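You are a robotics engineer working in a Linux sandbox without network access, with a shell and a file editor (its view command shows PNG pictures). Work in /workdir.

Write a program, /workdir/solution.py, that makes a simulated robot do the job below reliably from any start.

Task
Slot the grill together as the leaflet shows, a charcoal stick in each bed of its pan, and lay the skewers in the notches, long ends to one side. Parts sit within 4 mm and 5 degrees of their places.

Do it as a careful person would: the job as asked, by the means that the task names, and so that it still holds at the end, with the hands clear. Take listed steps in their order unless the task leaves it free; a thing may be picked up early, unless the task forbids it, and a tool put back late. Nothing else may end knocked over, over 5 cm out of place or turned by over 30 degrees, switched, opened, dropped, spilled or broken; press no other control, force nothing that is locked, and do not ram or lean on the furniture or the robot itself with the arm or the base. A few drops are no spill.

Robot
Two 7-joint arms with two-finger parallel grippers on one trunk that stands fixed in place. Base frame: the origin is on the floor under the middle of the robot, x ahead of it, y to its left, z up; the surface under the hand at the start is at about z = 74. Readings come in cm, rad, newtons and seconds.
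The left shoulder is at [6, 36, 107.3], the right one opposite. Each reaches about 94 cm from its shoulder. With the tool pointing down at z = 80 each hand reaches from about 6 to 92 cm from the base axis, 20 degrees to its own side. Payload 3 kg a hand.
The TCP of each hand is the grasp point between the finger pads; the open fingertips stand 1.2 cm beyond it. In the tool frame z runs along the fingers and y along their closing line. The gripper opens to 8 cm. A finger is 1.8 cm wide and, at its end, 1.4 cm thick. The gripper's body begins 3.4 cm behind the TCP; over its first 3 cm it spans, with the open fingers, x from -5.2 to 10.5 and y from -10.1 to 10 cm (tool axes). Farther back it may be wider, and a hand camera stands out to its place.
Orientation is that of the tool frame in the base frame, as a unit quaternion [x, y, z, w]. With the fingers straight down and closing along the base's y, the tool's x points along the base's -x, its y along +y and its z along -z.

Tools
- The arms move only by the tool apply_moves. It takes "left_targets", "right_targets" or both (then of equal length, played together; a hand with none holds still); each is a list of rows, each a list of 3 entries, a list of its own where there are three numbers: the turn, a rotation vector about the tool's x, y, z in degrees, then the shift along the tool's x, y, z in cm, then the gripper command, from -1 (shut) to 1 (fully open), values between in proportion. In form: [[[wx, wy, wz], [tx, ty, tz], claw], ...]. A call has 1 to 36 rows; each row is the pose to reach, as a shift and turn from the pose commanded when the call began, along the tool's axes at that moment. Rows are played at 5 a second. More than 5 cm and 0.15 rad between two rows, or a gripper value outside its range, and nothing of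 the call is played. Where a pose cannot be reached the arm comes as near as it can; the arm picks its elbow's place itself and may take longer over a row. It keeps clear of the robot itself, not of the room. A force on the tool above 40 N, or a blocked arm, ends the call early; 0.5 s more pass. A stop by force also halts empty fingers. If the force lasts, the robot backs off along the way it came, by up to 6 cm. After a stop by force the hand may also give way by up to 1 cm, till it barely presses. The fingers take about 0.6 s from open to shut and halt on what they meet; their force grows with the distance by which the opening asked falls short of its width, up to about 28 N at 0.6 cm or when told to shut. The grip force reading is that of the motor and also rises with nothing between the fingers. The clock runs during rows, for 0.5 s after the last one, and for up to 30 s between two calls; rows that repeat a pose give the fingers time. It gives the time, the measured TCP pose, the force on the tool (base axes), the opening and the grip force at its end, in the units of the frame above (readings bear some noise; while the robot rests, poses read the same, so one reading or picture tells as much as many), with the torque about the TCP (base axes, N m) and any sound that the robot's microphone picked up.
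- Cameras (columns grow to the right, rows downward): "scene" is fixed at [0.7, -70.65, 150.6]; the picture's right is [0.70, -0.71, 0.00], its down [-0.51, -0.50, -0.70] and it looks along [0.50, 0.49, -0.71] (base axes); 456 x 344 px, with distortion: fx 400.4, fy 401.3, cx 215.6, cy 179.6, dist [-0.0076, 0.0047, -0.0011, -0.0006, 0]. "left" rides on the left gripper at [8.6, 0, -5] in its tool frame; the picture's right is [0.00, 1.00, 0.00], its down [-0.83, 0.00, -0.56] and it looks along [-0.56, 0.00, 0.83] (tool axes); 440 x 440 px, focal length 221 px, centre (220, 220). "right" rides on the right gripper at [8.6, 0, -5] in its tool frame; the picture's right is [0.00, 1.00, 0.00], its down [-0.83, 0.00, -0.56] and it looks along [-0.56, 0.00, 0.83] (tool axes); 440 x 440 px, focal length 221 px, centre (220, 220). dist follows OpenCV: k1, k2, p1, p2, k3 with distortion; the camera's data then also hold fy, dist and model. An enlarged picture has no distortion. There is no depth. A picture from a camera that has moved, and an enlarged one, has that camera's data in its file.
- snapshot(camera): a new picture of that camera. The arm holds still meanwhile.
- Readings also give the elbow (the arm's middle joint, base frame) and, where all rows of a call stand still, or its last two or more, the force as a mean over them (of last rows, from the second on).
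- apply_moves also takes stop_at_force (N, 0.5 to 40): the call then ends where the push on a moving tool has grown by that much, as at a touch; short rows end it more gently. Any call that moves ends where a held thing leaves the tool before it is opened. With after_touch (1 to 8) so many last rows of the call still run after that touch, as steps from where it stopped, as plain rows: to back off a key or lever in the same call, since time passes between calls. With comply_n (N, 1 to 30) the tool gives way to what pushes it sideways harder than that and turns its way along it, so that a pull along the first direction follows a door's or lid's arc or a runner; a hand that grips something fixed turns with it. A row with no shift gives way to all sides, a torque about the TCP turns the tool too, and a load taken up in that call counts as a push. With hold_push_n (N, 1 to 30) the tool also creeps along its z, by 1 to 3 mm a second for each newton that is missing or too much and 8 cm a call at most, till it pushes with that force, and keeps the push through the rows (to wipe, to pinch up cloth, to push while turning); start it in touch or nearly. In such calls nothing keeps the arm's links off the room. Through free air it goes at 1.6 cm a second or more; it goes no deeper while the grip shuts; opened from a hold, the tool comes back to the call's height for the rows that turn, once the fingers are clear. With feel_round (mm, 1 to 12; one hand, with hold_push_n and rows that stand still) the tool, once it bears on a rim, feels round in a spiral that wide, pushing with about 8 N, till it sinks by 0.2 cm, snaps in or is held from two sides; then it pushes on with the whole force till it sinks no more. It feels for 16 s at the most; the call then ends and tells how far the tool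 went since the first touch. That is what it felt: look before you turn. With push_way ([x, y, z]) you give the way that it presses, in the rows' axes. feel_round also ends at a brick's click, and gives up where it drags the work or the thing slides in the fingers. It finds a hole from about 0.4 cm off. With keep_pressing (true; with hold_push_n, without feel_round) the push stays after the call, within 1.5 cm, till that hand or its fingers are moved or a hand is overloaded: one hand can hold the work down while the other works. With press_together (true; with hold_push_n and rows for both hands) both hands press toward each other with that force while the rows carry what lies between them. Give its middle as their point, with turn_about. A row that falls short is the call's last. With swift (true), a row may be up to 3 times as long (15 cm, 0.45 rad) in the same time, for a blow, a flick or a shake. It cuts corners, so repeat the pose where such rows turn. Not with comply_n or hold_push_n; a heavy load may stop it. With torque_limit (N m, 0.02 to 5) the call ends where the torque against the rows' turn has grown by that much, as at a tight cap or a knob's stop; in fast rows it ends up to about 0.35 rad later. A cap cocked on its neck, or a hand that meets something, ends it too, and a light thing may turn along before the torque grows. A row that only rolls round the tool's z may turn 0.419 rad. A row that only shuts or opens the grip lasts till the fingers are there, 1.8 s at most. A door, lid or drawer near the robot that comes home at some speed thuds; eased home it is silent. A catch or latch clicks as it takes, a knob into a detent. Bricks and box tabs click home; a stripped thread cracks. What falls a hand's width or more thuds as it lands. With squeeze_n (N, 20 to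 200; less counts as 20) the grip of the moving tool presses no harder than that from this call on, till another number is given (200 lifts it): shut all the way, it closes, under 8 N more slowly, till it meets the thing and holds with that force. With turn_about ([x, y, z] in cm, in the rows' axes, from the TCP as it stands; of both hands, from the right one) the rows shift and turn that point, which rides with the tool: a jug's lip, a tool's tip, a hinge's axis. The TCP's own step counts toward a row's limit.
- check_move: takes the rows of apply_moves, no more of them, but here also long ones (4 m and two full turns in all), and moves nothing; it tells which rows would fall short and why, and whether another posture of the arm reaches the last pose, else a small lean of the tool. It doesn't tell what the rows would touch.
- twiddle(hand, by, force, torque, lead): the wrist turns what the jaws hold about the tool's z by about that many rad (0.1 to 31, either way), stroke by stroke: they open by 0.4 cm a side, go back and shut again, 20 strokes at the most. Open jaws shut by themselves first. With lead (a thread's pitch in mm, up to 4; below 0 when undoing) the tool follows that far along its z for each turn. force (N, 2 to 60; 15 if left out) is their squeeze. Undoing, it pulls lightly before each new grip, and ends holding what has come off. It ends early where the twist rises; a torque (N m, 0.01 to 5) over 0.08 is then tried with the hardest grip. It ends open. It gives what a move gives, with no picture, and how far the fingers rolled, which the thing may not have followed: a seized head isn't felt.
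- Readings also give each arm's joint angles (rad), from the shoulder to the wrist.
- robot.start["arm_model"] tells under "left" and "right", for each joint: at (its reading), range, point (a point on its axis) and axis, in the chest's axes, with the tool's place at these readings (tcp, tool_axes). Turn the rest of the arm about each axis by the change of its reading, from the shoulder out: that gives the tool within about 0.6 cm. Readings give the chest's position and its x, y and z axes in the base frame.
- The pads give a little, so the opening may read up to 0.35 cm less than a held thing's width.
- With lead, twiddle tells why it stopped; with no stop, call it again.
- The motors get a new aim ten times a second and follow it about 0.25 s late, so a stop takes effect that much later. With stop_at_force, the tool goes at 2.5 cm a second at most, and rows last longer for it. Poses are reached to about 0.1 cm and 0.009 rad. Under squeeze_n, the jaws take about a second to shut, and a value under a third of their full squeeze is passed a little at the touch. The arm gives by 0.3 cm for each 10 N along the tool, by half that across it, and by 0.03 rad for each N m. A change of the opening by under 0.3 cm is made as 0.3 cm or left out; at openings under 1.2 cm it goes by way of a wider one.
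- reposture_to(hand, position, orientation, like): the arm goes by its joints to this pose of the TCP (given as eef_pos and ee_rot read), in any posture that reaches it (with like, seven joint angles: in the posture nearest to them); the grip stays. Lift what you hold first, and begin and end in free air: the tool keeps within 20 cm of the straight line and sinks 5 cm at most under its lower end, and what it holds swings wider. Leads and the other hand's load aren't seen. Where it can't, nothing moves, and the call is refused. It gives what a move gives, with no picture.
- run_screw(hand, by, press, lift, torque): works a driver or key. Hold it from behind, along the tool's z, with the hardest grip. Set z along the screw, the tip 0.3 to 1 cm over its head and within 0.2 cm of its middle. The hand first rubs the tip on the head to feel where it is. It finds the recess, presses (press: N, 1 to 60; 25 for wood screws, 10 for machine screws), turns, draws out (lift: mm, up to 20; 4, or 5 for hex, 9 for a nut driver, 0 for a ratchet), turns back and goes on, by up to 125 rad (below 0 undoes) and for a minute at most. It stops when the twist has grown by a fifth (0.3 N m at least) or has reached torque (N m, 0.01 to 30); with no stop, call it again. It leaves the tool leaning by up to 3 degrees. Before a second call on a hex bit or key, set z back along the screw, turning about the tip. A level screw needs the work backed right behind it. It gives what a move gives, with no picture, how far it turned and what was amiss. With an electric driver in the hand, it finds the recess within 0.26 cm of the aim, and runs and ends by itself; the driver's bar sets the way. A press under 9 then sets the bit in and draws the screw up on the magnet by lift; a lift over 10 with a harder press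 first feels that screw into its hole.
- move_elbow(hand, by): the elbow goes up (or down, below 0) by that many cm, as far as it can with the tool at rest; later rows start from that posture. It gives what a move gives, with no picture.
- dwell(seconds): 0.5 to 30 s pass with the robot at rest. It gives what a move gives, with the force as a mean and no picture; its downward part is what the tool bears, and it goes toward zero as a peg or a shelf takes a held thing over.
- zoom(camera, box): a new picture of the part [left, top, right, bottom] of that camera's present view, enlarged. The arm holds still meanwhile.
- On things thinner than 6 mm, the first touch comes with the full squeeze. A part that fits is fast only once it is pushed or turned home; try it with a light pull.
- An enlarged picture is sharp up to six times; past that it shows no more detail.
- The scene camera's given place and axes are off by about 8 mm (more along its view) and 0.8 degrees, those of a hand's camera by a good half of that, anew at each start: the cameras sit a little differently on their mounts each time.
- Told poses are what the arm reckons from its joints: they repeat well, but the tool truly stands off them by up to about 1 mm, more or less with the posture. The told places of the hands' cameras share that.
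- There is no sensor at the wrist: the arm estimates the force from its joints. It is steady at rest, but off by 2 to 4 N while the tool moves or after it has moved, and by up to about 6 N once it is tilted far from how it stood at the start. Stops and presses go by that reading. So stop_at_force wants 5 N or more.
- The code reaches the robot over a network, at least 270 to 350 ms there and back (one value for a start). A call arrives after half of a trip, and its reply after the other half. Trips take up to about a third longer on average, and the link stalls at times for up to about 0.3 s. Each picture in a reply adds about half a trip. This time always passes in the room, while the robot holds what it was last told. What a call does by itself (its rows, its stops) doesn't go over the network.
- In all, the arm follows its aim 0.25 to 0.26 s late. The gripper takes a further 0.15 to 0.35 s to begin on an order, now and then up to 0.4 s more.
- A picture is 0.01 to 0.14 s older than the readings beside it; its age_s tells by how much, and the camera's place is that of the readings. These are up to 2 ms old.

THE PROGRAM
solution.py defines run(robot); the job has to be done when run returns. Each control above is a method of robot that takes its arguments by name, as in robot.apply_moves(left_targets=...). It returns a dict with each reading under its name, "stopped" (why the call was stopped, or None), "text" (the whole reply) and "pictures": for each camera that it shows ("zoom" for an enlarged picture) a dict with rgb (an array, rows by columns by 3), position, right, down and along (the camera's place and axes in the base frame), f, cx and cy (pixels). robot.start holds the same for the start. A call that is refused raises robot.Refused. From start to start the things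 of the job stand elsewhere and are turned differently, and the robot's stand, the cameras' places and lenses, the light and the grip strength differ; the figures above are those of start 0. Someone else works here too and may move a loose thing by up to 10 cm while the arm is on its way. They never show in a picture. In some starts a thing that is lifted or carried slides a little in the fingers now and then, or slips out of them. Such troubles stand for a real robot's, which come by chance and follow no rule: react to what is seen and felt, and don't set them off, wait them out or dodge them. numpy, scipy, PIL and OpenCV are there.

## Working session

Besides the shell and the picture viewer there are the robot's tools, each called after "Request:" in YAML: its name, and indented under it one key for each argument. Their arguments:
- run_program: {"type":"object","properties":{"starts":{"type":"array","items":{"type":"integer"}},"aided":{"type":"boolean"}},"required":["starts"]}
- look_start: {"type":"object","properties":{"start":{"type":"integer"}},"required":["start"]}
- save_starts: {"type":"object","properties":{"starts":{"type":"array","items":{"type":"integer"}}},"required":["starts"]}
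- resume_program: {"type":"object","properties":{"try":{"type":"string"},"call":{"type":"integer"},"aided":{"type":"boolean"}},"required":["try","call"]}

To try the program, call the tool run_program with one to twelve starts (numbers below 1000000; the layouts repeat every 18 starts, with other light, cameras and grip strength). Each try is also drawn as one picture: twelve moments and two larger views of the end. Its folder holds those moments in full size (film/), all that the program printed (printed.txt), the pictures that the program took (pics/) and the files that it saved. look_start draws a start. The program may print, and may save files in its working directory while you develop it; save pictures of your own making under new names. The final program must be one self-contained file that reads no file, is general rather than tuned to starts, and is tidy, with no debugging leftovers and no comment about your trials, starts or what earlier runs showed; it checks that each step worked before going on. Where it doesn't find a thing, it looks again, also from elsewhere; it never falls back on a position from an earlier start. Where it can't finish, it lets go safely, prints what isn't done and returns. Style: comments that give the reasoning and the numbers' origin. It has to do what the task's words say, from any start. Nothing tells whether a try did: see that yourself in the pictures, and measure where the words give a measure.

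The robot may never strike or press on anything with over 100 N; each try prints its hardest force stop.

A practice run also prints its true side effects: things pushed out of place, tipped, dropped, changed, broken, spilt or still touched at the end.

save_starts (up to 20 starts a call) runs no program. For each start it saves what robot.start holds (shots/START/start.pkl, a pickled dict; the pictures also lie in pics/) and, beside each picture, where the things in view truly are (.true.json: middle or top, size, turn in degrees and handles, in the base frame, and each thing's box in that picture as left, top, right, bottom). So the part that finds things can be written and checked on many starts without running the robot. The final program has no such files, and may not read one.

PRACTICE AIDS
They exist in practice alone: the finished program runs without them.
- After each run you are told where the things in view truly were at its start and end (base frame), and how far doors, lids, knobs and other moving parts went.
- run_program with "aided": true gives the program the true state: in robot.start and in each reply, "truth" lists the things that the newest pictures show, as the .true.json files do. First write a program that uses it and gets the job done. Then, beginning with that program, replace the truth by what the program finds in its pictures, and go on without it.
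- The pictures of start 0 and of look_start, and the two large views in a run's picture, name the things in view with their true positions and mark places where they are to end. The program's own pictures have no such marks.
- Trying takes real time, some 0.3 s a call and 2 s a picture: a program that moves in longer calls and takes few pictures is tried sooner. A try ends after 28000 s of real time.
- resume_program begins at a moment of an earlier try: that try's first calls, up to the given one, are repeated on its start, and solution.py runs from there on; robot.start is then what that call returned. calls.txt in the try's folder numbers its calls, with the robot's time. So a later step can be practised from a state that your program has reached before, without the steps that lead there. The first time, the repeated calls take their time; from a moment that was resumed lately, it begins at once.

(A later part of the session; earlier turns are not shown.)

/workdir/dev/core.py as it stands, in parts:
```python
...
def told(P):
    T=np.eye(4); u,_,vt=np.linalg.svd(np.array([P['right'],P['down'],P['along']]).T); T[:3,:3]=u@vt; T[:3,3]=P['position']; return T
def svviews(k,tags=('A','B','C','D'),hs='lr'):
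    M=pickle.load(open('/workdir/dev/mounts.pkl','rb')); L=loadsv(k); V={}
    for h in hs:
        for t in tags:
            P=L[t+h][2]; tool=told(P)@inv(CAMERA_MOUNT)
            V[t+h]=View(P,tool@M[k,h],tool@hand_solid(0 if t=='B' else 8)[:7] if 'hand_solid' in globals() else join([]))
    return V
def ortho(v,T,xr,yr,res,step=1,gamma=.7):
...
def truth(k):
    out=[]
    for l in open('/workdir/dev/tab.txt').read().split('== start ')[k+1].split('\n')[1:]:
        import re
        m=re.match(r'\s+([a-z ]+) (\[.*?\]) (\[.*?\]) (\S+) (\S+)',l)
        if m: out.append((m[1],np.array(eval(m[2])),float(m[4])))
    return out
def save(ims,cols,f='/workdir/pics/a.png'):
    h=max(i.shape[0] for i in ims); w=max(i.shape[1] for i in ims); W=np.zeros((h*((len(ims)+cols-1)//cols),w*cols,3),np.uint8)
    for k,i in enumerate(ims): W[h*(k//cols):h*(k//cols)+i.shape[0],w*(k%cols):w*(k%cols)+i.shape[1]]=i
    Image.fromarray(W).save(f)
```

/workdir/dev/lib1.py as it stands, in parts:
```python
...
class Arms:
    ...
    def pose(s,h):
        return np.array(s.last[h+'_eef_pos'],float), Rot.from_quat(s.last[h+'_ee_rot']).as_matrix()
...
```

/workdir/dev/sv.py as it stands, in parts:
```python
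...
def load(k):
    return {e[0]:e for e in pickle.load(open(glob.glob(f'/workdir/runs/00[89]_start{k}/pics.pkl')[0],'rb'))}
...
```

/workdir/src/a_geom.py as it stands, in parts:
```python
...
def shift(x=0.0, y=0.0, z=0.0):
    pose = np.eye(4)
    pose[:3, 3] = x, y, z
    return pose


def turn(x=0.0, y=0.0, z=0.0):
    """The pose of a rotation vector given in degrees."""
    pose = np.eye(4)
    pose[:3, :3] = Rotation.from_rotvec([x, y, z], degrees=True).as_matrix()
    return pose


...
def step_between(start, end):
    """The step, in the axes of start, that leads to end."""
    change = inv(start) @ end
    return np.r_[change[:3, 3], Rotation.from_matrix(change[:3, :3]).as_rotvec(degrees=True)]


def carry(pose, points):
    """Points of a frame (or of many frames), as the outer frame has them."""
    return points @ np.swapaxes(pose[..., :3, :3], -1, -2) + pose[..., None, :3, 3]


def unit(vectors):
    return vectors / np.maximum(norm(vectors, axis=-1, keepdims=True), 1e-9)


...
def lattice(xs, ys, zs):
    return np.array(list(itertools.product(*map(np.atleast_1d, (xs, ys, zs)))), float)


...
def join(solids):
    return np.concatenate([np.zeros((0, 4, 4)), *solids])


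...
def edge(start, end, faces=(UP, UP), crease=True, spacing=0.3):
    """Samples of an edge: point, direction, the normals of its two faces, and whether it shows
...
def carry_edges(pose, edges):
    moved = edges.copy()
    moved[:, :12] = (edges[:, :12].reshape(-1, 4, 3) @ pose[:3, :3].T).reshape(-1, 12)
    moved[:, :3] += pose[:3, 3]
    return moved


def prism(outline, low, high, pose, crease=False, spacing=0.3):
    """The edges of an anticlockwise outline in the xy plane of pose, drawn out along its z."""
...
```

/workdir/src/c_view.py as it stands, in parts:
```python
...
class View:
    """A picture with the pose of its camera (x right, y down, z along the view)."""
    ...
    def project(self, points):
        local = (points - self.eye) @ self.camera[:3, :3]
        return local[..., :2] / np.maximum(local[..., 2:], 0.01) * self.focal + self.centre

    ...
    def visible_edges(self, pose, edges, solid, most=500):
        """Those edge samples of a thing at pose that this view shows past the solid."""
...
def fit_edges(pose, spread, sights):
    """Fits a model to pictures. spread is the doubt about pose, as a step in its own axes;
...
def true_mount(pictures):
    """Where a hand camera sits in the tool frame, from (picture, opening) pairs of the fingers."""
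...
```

View /workdir/pics/a.png

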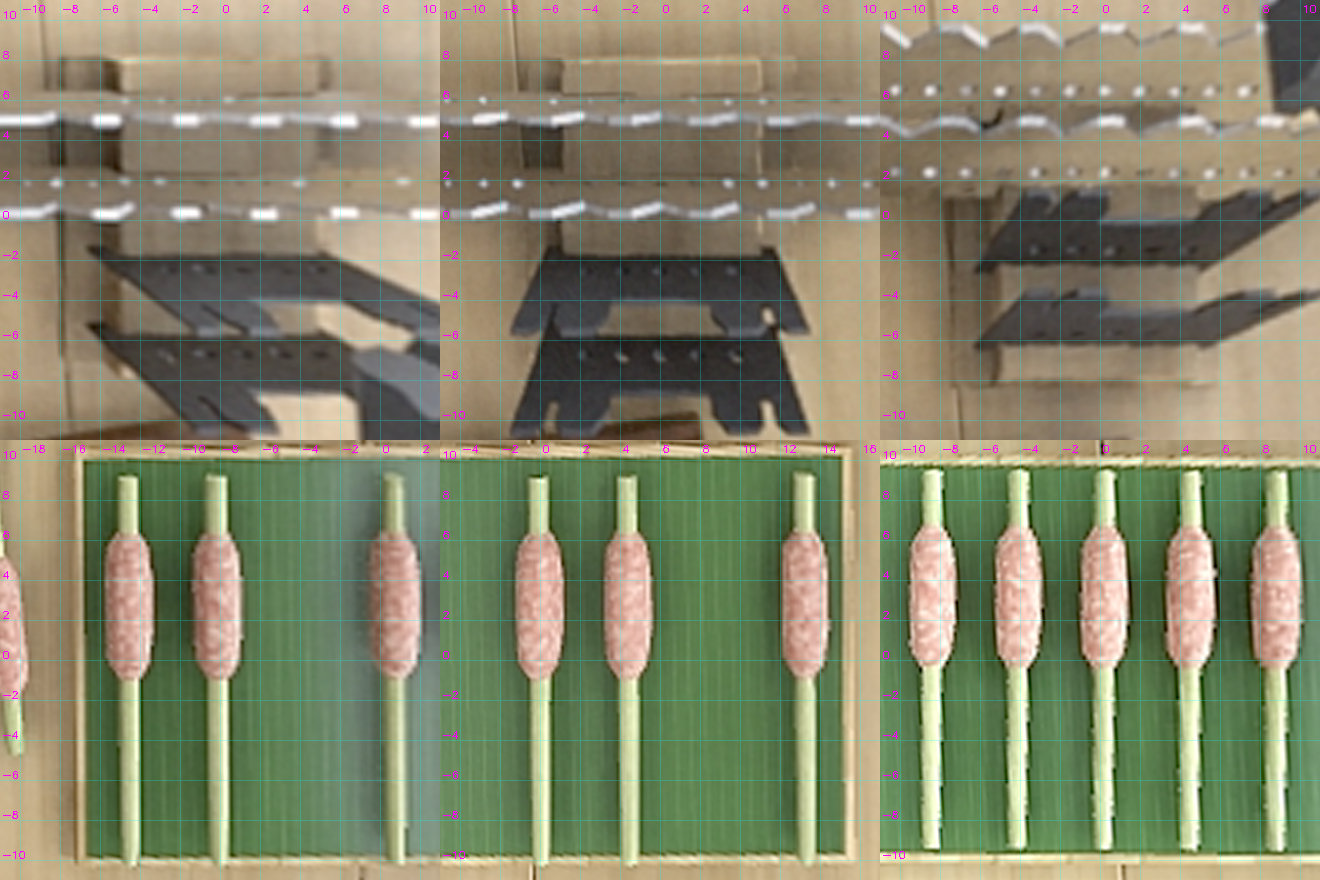

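```bash
cd /workdir; python - <<'E'
exec(open('/workdir/dev/core.py').read())
V=svviews(14)
ims=[ortho(V[t],shift(75,-30,74),(-20,24),(-26,26),.12,4) for t in ('Ar','Br','Cl')]
V=svviews(0)
ims+=[ortho(V[t],shift(75,-35,74),(-20,24),(-26,26),.12,4) for t in ('Ar','Br','Cl')]
save(ims,3)
E
ls runs/004_start0/pics | grep png | tr '\n' ' '; grep -n "leaf\|zoom\|look" runs/004_start0/solution.py | tail -20
```

```text
000_left.png 000_right.png 000_scene.png 005_right.png 007_right.png 008_zoom.png 009_zoom.png 012_right.png 013_zoom.png 014_zoom.png 017_right.png 018_zoom.png 022_right.png 023_zoom.png 024_zoom.png 026_right.png 027_zoom.png 028_zoom.png 031_right.png 032_zoom.png 035_right.png 036_zoom.png 038_zoom.png 042_right.png 043_zoom.png 045_right.png 046_zoom.png 050_left.png 051_zoom.png 052_zoom.png 053_zoom.png 057_left.png 058_zoom.png 061_left.png 062_zoom.png 064_left.png 065_zoom.png 068_left.png 069_zoom.png 6:    """yaw 0: closing along y, camera on the robot's side. pitch>0 tilts the fingers toward the camera side (camera looks more straight down)"""
31:def look(A,h,target,dist,yaw,pitch,boxes):
36:    for b in boxes: A.r.zoom(camera=h,box=b)
43:    look(A,'right',[55.5,-15,77],27,0,34,[])
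44:    look(A,'right',[55.5,-27,78],18,0,34,[B(220),B(74,220,160)])
45:    look(A,'right',[55.5,-27,77],20,0,-5,[B(220),B(74,220,190)])
46:    look(A,'right',[55.5,-27,77],22,-90,-5,[B(220)])
49:    look(A,'right',[40.6,-14.1,75],22,0,34,[B(300),B(140,120,220)])
50:    look(A,'right',[40.6,-14.1,75],24,0,0,[B(300),B(140,120,220)])
51:    look(A,'right',[39.3,-26,75],20,90,-10,[B(200)])
54:    look(A,'right',[52.2,4.4,80],26,97,-25,[B(160),B(74,190,240)])
57:    look(A,'right',[43.5,-49,76],20,0,34,[B(260)])
58:    look(A,'right',[35,-48.5,76],24,0,-10,[B(260)])
61:    look(A,'left',[50.7,16.3,79],28,-83,-25,[B(280),B(110,130,220),B(110)])
63:    look(A,'left',[51.5,10,82],22,7,34,[B(300)])
64:    look(A,'left',[51.5,10,79],30,7,-15,[B(200)])
65:    look(A,'left',[60,35.5,75.5],20,0,0,[B(100)])
66:    look(A,'left',[60,35.5,75.5],20,0,34,[B(100)])
```

View /workdir/pics/a.png

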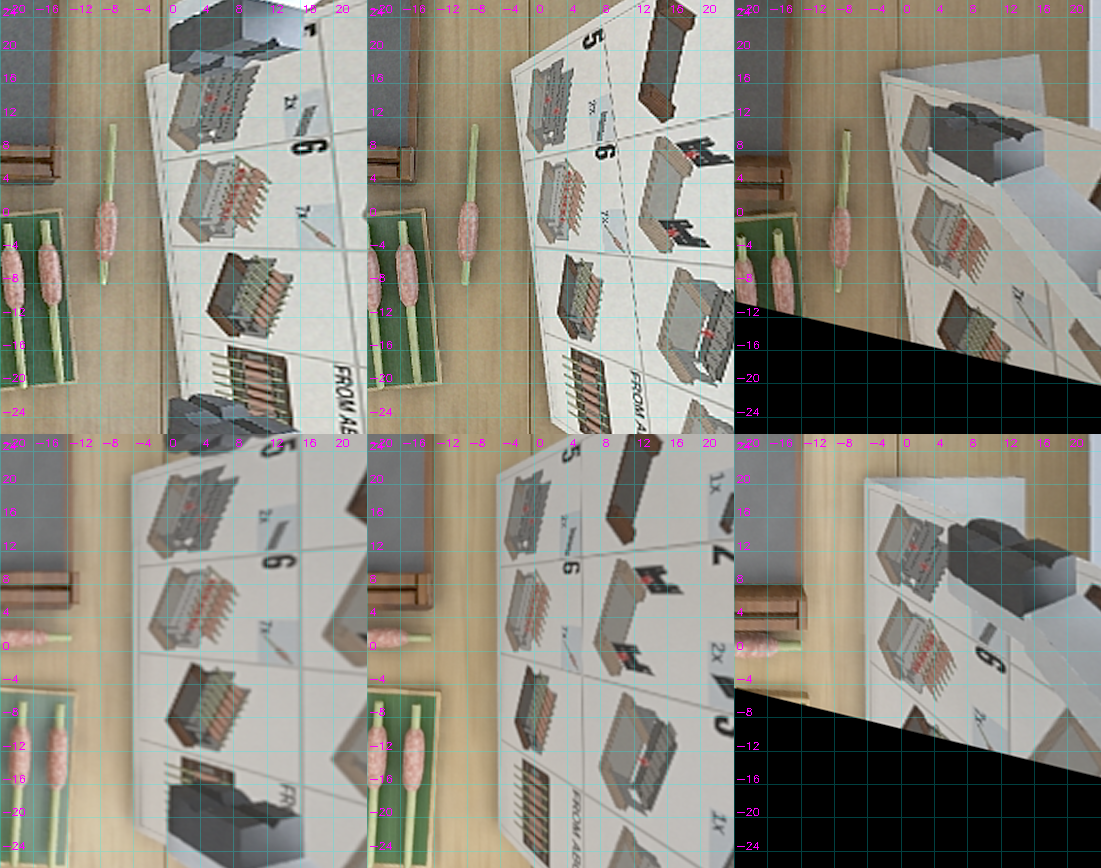

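```bash
cd /workdir; python - <<'E'
exec(open('/workdir/dev/core.py').read())
def lp(f):
    j=json.load(open(f[:-4]+'.json')); j['rgb']=np.array(Image.open(f).convert('RGB')); return j
d='runs/004_start0/pics/'
m,s=true_mount([(lp(d+f'{n:03d}_right.png'),8) for n in (0,7,12,22,26,42,45)]); print(s,step_between(CAMERA_MOUNT,m))
def V(f): P=lp(d+f); return View(P,told(P)@inv(CAMERA_MOUNT)@m)
T=shift(43.5,-49,76.1)@turn(z=-93)
a=ortho(V('043_zoom.png'),T,(-10.5,10.5),(-1.8,1.8),.016,.5)
T=shift(35,-48.5,76.1)@turn(z=-93)
b=ortho(V('046_zoom.png'),T@turn(x=34),(-10.5,10.5),(-3,3),.016,.5)
T=shift(40.6,-14.1,76.4)@turn(z=-96)
c=ortho(V('024_zoom.png'),T,(-15,6),(-4.5,4.5),.016,1)
Image.fromarray(np.vstack([a,b,c])).save('pics/a.png')
E
```

```text
0.9417989417989417 [ 0.2   0.12 -0.53  0.43 -0.03  0.23]
```

View /workdir/pics/a.png

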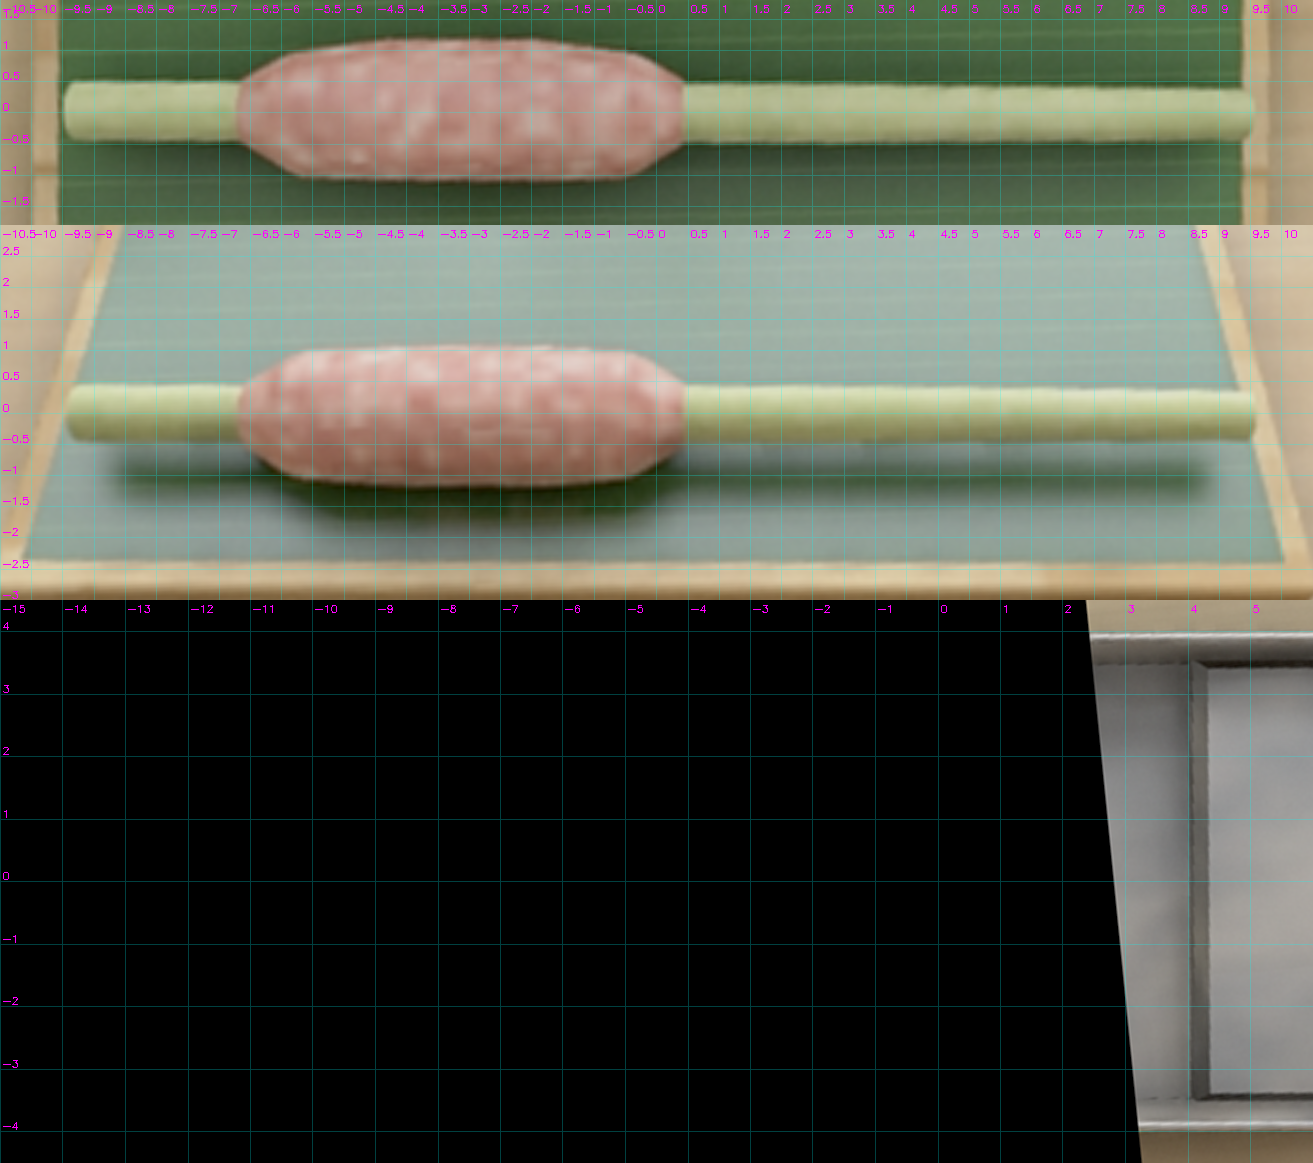

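```bash
cd /workdir; cat > src/b_shapes.py <<'E'


# ---------------------------------------------------------------- shapes

class Shape:
    """What a kind of thing is like, in its own frame (x along its length, z up).

    solid serves for collisions and for what it hides, edges for fitting, and patches for finding
    it: (colour, weight, points), the colour being expected there or, under a weight below zero,
    not expected. The first patch has the colour by which the thing is looked for.
    """

    def __init__(self, name, solid, edges=None, patches=()):
        self.name, self.solid, self.edges, self.patches = name, solid, edges, patches
        self.corners = carry(solid, lattice(*[(-1, 1)] * 3)).reshape(-1, 3)


def both(*values):
    return [side * value for value in values for side in (1, -1)]


def mirrored(half):
    """A closed outline from its right half, which runs from the bottom to the top."""
    return np.array(half + [(-x, z) for x, z in half[::-1]], float)


def fourfold(lines):
    """Level edges seen from above, each with its mirror images in x and y."""
    return np.vstack([edge(*(np.array(line) * [x, y, 1])) for line in lines
                      for x in (1, -1) for y in (1, -1)])


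def lathe(profile, sides=16):
    """The edges of a body turned about x, from its profile of (x, radius)."""
    def radial(k):
        return np.array([0, np.cos(2 * np.pi * k / sides), np.sin(2 * np.pi * k / sides)])

    along, edges = np.array([1.0, 0, 0]), []
    for k in range(sides):
        for (x0, r0), (x1, r1) in zip(profile, profile[1:]):
            faces = [unit(radial(k + half) * (x1 - x0) + along * (r0 - r1)) for half in both(0.5)]
            edges.append(edge(x0 * along + r0 * radial(k), x1 * along + r1 * radial(k), faces, False))
        for x, r in (profile[0], profile[-1]):
            edges.append(edge(x * along + r * radial(k), x * along + r * radial(k + 1),
                              (radial(k + 0.5), np.sign(x) * along), False))
    return np.vstack(edges)


SLOTS = both(12.5)
SLITS = both(4.5)
BEDS = [-8.6, -2.87, 2.87, 8.6]
NOTCHES = 3.4 * np.arange(-3, 4)
UPRIGHT = turn(x=90)

BASE = Shape(
    "base",
    join([box(15, 7.5, (0, 1.6))] + [box(1.8, 7.2, (1.6, 4), shift(x)) for x in SLOTS]),
    fourfold([((0, y, 1.63), (9.6, y, 1.63)) for y in (6.5, 7.39)]
             + [((10.54, 0, 1.65), (10.54, 6, 1.65))]
             + [((x, 0, 4), (x, 5.5, 4)) for x in (10.92, 12.09, 12.9, 14.04)]
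             + [((11.2, y, 4), (13.8, y, 4)) for y in (6.32, 7.04)]
             + [((x, 5.87, 4), (x + 0.7, 5.87, 4)) for x in (11.1, 13.1)]),
    [("brown", 1, lattice(both(11.5, 13.5), np.arange(-6, 7, 2), 4)),
     ("grey", 1, lattice(np.arange(-8, 9, 4), (-5.5, 0, 5.5), 1.6))])

END_PLATE = Shape(
    "end plate",
    join([box(6, 0.15, (0, 7))] + [box(1.95, 0.15, (7, 10), shift(x)) for x in both(4.05)]),
    prism(mirrored([(6, 0), (6, 10), (5.08, 10), (4.69, 9.2), (4.69, 7.5), (4.31, 7.5), (4.31, 9.2),
                    (3.92, 10), (2.68, 10), (2.05, 8.5), (2.05, 7)]), -0.15, 0.15, UPRIGHT),
    [("black", 1, np.vstack([lattice(both(1.8, 5.3), 0, (3, 4.8, 6.3)), lattice(both(3.3), 0, (7.5, 9))])),
     ("black", -0.5, np.vstack([lattice(both(7.2), 0, (3, 6, 9)), lattice(both(3.5), 0, 11.5)]))])

SIDE_PLATE = Shape(
    "side plate",
    box(14.5, 0.15, (0, 7.6)),
    prism(mirrored([(11.92, 0), (12.31, 0.8), (12.31, 2.5), (12.69, 2.5), (12.69, 0.8), (13.08, 0),
                    (14.5, 0), (14.5, 7.6)]
                   + [(x + dx, z) for x in NOTCHES[:3:-1] for dx, z in ((1.2, 7.6), (0, 6.4), (-1.2, 7.6))]
                   + [(1.2, 7.6), (0.01, 6.4)]), -0.15, 0.15, UPRIGHT, crease=True),
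    [("grey", 1, lattice(both(1.7, 5.1, 8.5, 12, 13, 14), 0, 7.6)),
     ("grey", -0.5, lattice(both(1.7, 5.1, 8.5, 12, 13, 14), both(0.8), 7.6))])

PAN = Shape(
    "pan",
    join([box(12, 4, (0, 0.45)), box(13.8, 0.01, (0.4, 0.45))[:0]]
         + [box(12, 0.1, (0, 2.4), shift(y=y)) for y in both(3.9)]
         + [box(0.1, 4, (0, 2.4), shift(x)) for x in both(11.9)]
         + [box(0.9, 2, (2.2, 2.4), shift(x)) for x in both(12.9)]
         + [box(1.13, 3.7, (0.45, 1.15), shift(x)) for x in (0, 5.77, -5.77)]),
    np.vstack([prism(mirrored([(12, -4), (12, 4)]), 0, 2.4, np.eye(4), crease=True),
               fourfold([((x, 0, 1.15), (x, 3.5, 1.15)) for x in (1.15, 4.65, 6.9, 10.3)]
                        + [((13.8, 0, 2.4), (13.8, 2, 2.4)), ((12.2, 2, 2.4), (13.8, 2, 2.4))])]),
    [("grey", 1, np.vstack([lattice(both(0.3, 5.8, 10.8), (-3, 0, 3), 1.2),
                            lattice(both(13), both(1.2), 2.4)])),
     ("grey", -0.7, np.vstack([lattice(both(3, 9), both(5.6), 1.2), lattice(both(15), both(1), 2.4)]))])

# A charcoal stick is a hexagonal prism that lies on a flat; its frame is at its middle.
STICK = Shape(
    "charcoal stick",
    join([box(3.3, 0.875, 1.5, turn(x=angle)) for angle in (0, 60, 120)]),
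    prism(1.75 * np.array([(np.sin(a), -np.cos(a)) for a in np.arange(6) * np.pi / 3]), -3.3, 3.3,
          turn(y=90)),
    [("black", 1, lattice(both(0.9, 2.7), both(0.9), 0)),
     ("black", -0.7, np.vstack([lattice(both(0.9, 2.7), both(3), 0), lattice(both(4.8), both(0.8), 0)]))])

# A skewer's frame is at the middle of the meat, with x toward the long end.
SKEWER = Shape(
    "skewer",
    join([box((-6.2, 12.5), 0.42, 0.42), box(3.3, 1.05, 1.05)]),
    lathe([(-6.22, 0.47), (-3.58, 0.47), (-2.7, 0.98), (-1.4, 1.1), (1.4, 1.1), (2.7, 0.98),
           (3.58, 0.46), (12.52, 0.39)]),
    [("meat", 1, lattice(both(0.9, 2.6), both(0.45), 0)),
     ("stalk", 1, lattice([-5.6, -4.4, *np.linspace(4.4, 11.9, 6)], 0, 0)),
     ("meat", -0.3, lattice(both(1.3), both(1.8), 0))])

HOLDER = Shape("plate holder", join([box(7, 8.2, (0, 0.8)), box(5.1, 8.2, (0, 2.5))]))
# The plates stand 4 cm apart on the holder's floor, the end plates side by side.
HOLDER_PLACES = [(shape, shift(0, y, 0.8)) for shape, y in
                 ((END_PLATE, -6), (END_PLATE, -2), (SIDE_PLATE, 2), (SIDE_PLATE, 6))]

TRAY = Shape(
    "skewer board",
    box(15.5, 10.4, (0, 1)),
    fourfold([((0, 10, 1), (15, 10, 1)), ((15.1, 0, 1), (15.1, 10, 1))]),
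    [("green", 1, np.vstack([lattice(both(2.1, 6.4, 10.7), both(3, 9.2), 1), lattice(both(14.4), both(3, 9.2), 1)])),
     ("green", -1, np.vstack([lattice(both(4, 12), both(11), 1), lattice(both(16.2), both(3, 8), 1)]))])

# The leaflet is an A3 tent card that leans back by 25 degrees; its frame is at its front foot.
LEAFLET_FACE = turn(x=-25)
LEAFLET = Shape(
    "leaflet",
    join([box(21.2, (0, 0.3), (0, 30), LEAFLET_FACE), box(21.2, (0, 19), (0, 0.2)),
          box(21.2, (8, 19), (0, 17))]),
    carry_edges(LEAFLET_FACE, np.vstack(
        [edge(a, b, [(0, -1, 0)] * 2, spacing=0.6) for a, b in
         (((-21, 0, 0.1), (21, 0, 0.1)), ((21, 0, 0), (21, 0, 29)), ((-21, 0, 0), (-21, 0, 29)))])),
    [("white", 1, carry(LEAFLET_FACE, np.vstack([lattice(np.linspace(-20, 20, 9), 0, 1.2),
                                                 lattice(both(20.2, 10.3), 0, (6, 11))]))),
     ("wood", 1, np.vstack([lattice(np.linspace(-20, 20, 9), -1.2, 0), lattice(both(22.5), (0, 2), 0)]))])


def hand_solid(opening):
    """The gripper in its tool frame: fingertips, shafts, palm, and the two boxes on its sides."""
    half = opening / 2
    fingers = [box(1.1, np.sort(side * (half + np.array(y))), z) for side in (1, -1)
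               for y, z in (((0, 1.32), (-0.65, 1.2)), ((0.6, 1.9), (-1.45, -0.65)),
                            ((1.1, 2.4), (-3.4, -1.45)))]
    return join(fingers + [box(1.8, 10.1, (-4.4, -3.35)), box(2.7, 10.2, (-10, -4.4)),
                           box((-5.3, 0), 4.5, (-10, -4.6)), box((0, 10.6), 2.5, (-9.5, -4.2))])
E
sed -i 's/, box(13.8, 0.01, (0.4, 0.45))\[:0\]//' src/b_shapes.py
cat >> dev/core.py <<'E'
def true_things(k):
    out=[]
    for n,c,y in truth(k):
        if n=='grill base': out.append((BASE,shift(c[0],c[1],74)@turn(z=y)))
        if n=='grill end plate': out.append((END_PLATE,shift(c[0],c[1],74.8)@turn(z=y+90)))
        if n=='notched side plate': out.append((SIDE_PLATE,shift(c[0],c[1],74.8)@turn(z=y)))
        if n=='charcoal pan': out.append((PAN,shift(c[0],c[1],74)@turn(z=y)))
        if n=='charcoal stick': out.append((STICK,shift(*c)@turn(z=y+90)))
        if n=='pork skewer': out.append((SKEWER,shift(*c)@turn(z=y-90)@shift(-3.15)))
    return out
def overlay(v,items,solid=None,k=2,gamma=.7):
    im=cv2.resize((255*(np.clip(v.rgb,0,255)/255.)**gamma).astype(np.uint8),None,fx=k,fy=k,interpolation=cv2.INTER_CUBIC)
    if solid is None: solid=join([p@s.solid for s,p in items])
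    for s,p in items:
        if s.edges is None: continue
        for u in v.project(carry(p,v.visible_edges(p,s.edges,solid)[:,:3])): cv2.circle(im,tuple(int(round(((a+.5)*k-.5)*8)) for a in u),6,(0,255,0),-1,cv2.LINE_AA,3)
    return im
E
cat > /tmp/t.py <<'E'
exec(open('/workdir/dev/core.py').read())
E={};F={};ims=[]
for k in range(18):
    V=svviews(k); TT=true_things(k); F[k]=[]
    for i,(s,p) in enumerate(TT):
        oth=join([q@t.solid for j,(t,q) in enumerate(TT) if j!=i])
        def sights(vs): return lambda pose:[(v,v.visible_edges(pose,s.edges,join([oth,pose@s.solid]),250)) for v in vs]
        q,su=fit_edges(p,[.2,.2,.1,.01,.01,1],sights(V.values())); F[k].append(q)
        E.setdefault(s.name,[]).append(np.r_[step_between(p,q)[[0,1,2,5]],su])
        if s is BASE:
            a,_=fit_edges(p,[.2,.2,.2,.01,.01,1],sights([V['Al'],V['Cl'],V['Bl']])); b,_=fit_edges(p,[.2,.2,.2,.01,.01,1],sights([V['Ar'],V['Cr'],V['Br']]))
            print(k,a[:3,3]-p[:3,3],b[:3,3]-p[:3,3],round(su,2))
    if k in(3,17): ims+=[overlay(V[t],[(s,q) for (s,_),q in zip(TT,F[k])],k=1.5) for t in ('Cl','Ar')]
for n,e in E.items(): print(n,'mean',np.mean(e,0),'sd',np.std(e,0),'min sup',np.min(e,0)[4].round(2))
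pickle.dump(F,open('/workdir/dev/fitted.pkl','wb')); save(ims,2)
E
time python /tmp/t.py
```

```text
0 [-0.09 -0.12  0.08] [ 0.06 -0.14  0.  ] 0.9
1 [-0.1  -0.01 -0.14] [ 0.1  -0.01 -0.04] 0.89
2 [-0.06  0.13 -0.05] [ 0.11  0.07 -0.14] 0.87
3 [-0.03 -0.01 -0.07] [-0.2  -0.01 -0.02] 0.89
4 [ 0.13  0.08 -0.12] [ 0.03 -0.02  0.01] 0.93
5 [ 0.08 -0.02 -0.07] [ 0.17 -0.01  0.07] 0.94
6 [-0.02 -0.07 -0.12] [-0.01 -0.05  0.05] 0.9
7 [-0.04 -0.02 -0.12] [-0.23 -0.07  0.04] 0.88
8 [ 0.05 -0.07 -0.07] [ 0.12 -0.21 -0.02] 0.91
9 [-0.08 -0.04 -0.19] [-0.21 -0.14 -0.1 ] 0.89
10 [ 0.06  0.08 -0.09] [0.19 0.12 0.07] 0.93
11 [ 0.06  0.08 -0.17] [-0.18  0.05 -0.02] 0.83
12 [ 0.11  0.1  -0.11] [0.2  0.02 0.05] 0.93
13 [ 0.01  0.   -0.2 ] [0.11 0.08 0.01] 0.85
14 [ 0.01  0.12 -0.2 ] [-0.23  0.06 -0.02] 0.87
15 [-0.05  0.12 -0.14] [0.08 0.16 0.  ] 0.89
16 [ 0.09 -0.06 -0.01] [ 0.02 -0.09  0.01] 0.94
17 [-0.01 -0.02 -0.1 ] [-0.1   0.04 -0.03] 0.91
pan mean [-0.   -0.03 -0.19 -0.04  0.71] sd [0.09 0.13 0.06 0.33 0.04] min sup 0.61
charcoal stick mean [-0.    0.   -0.1   0.03  0.95] sd [0.07 0.09 0.05 0.23 0.06] min sup 0.73
base mean [-0.03  0.01 -0.08  0.    0.9 ] sd [0.09 0.09 0.07 0.27 0.03] min sup 0.83
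end plate mean [-0.    0.01 -0.11  0.06  0.77] sd [0.08 0.08 0.09 0.35 0.08] min sup 0.61
side plate mean [-0.01  0.01 -0.1   0.08  0.8 ] sd [0.06 0.07 0.07 0.24 0.05] min sup 0.7
skewer mean [-0.01  0.02  0.01  0.01  0.86] sd [0.1  0.15 0.07 0.45 0.14] min sup 0.15
real	1m31.959s
user	2m51.982s
sys	0m1.876s
```

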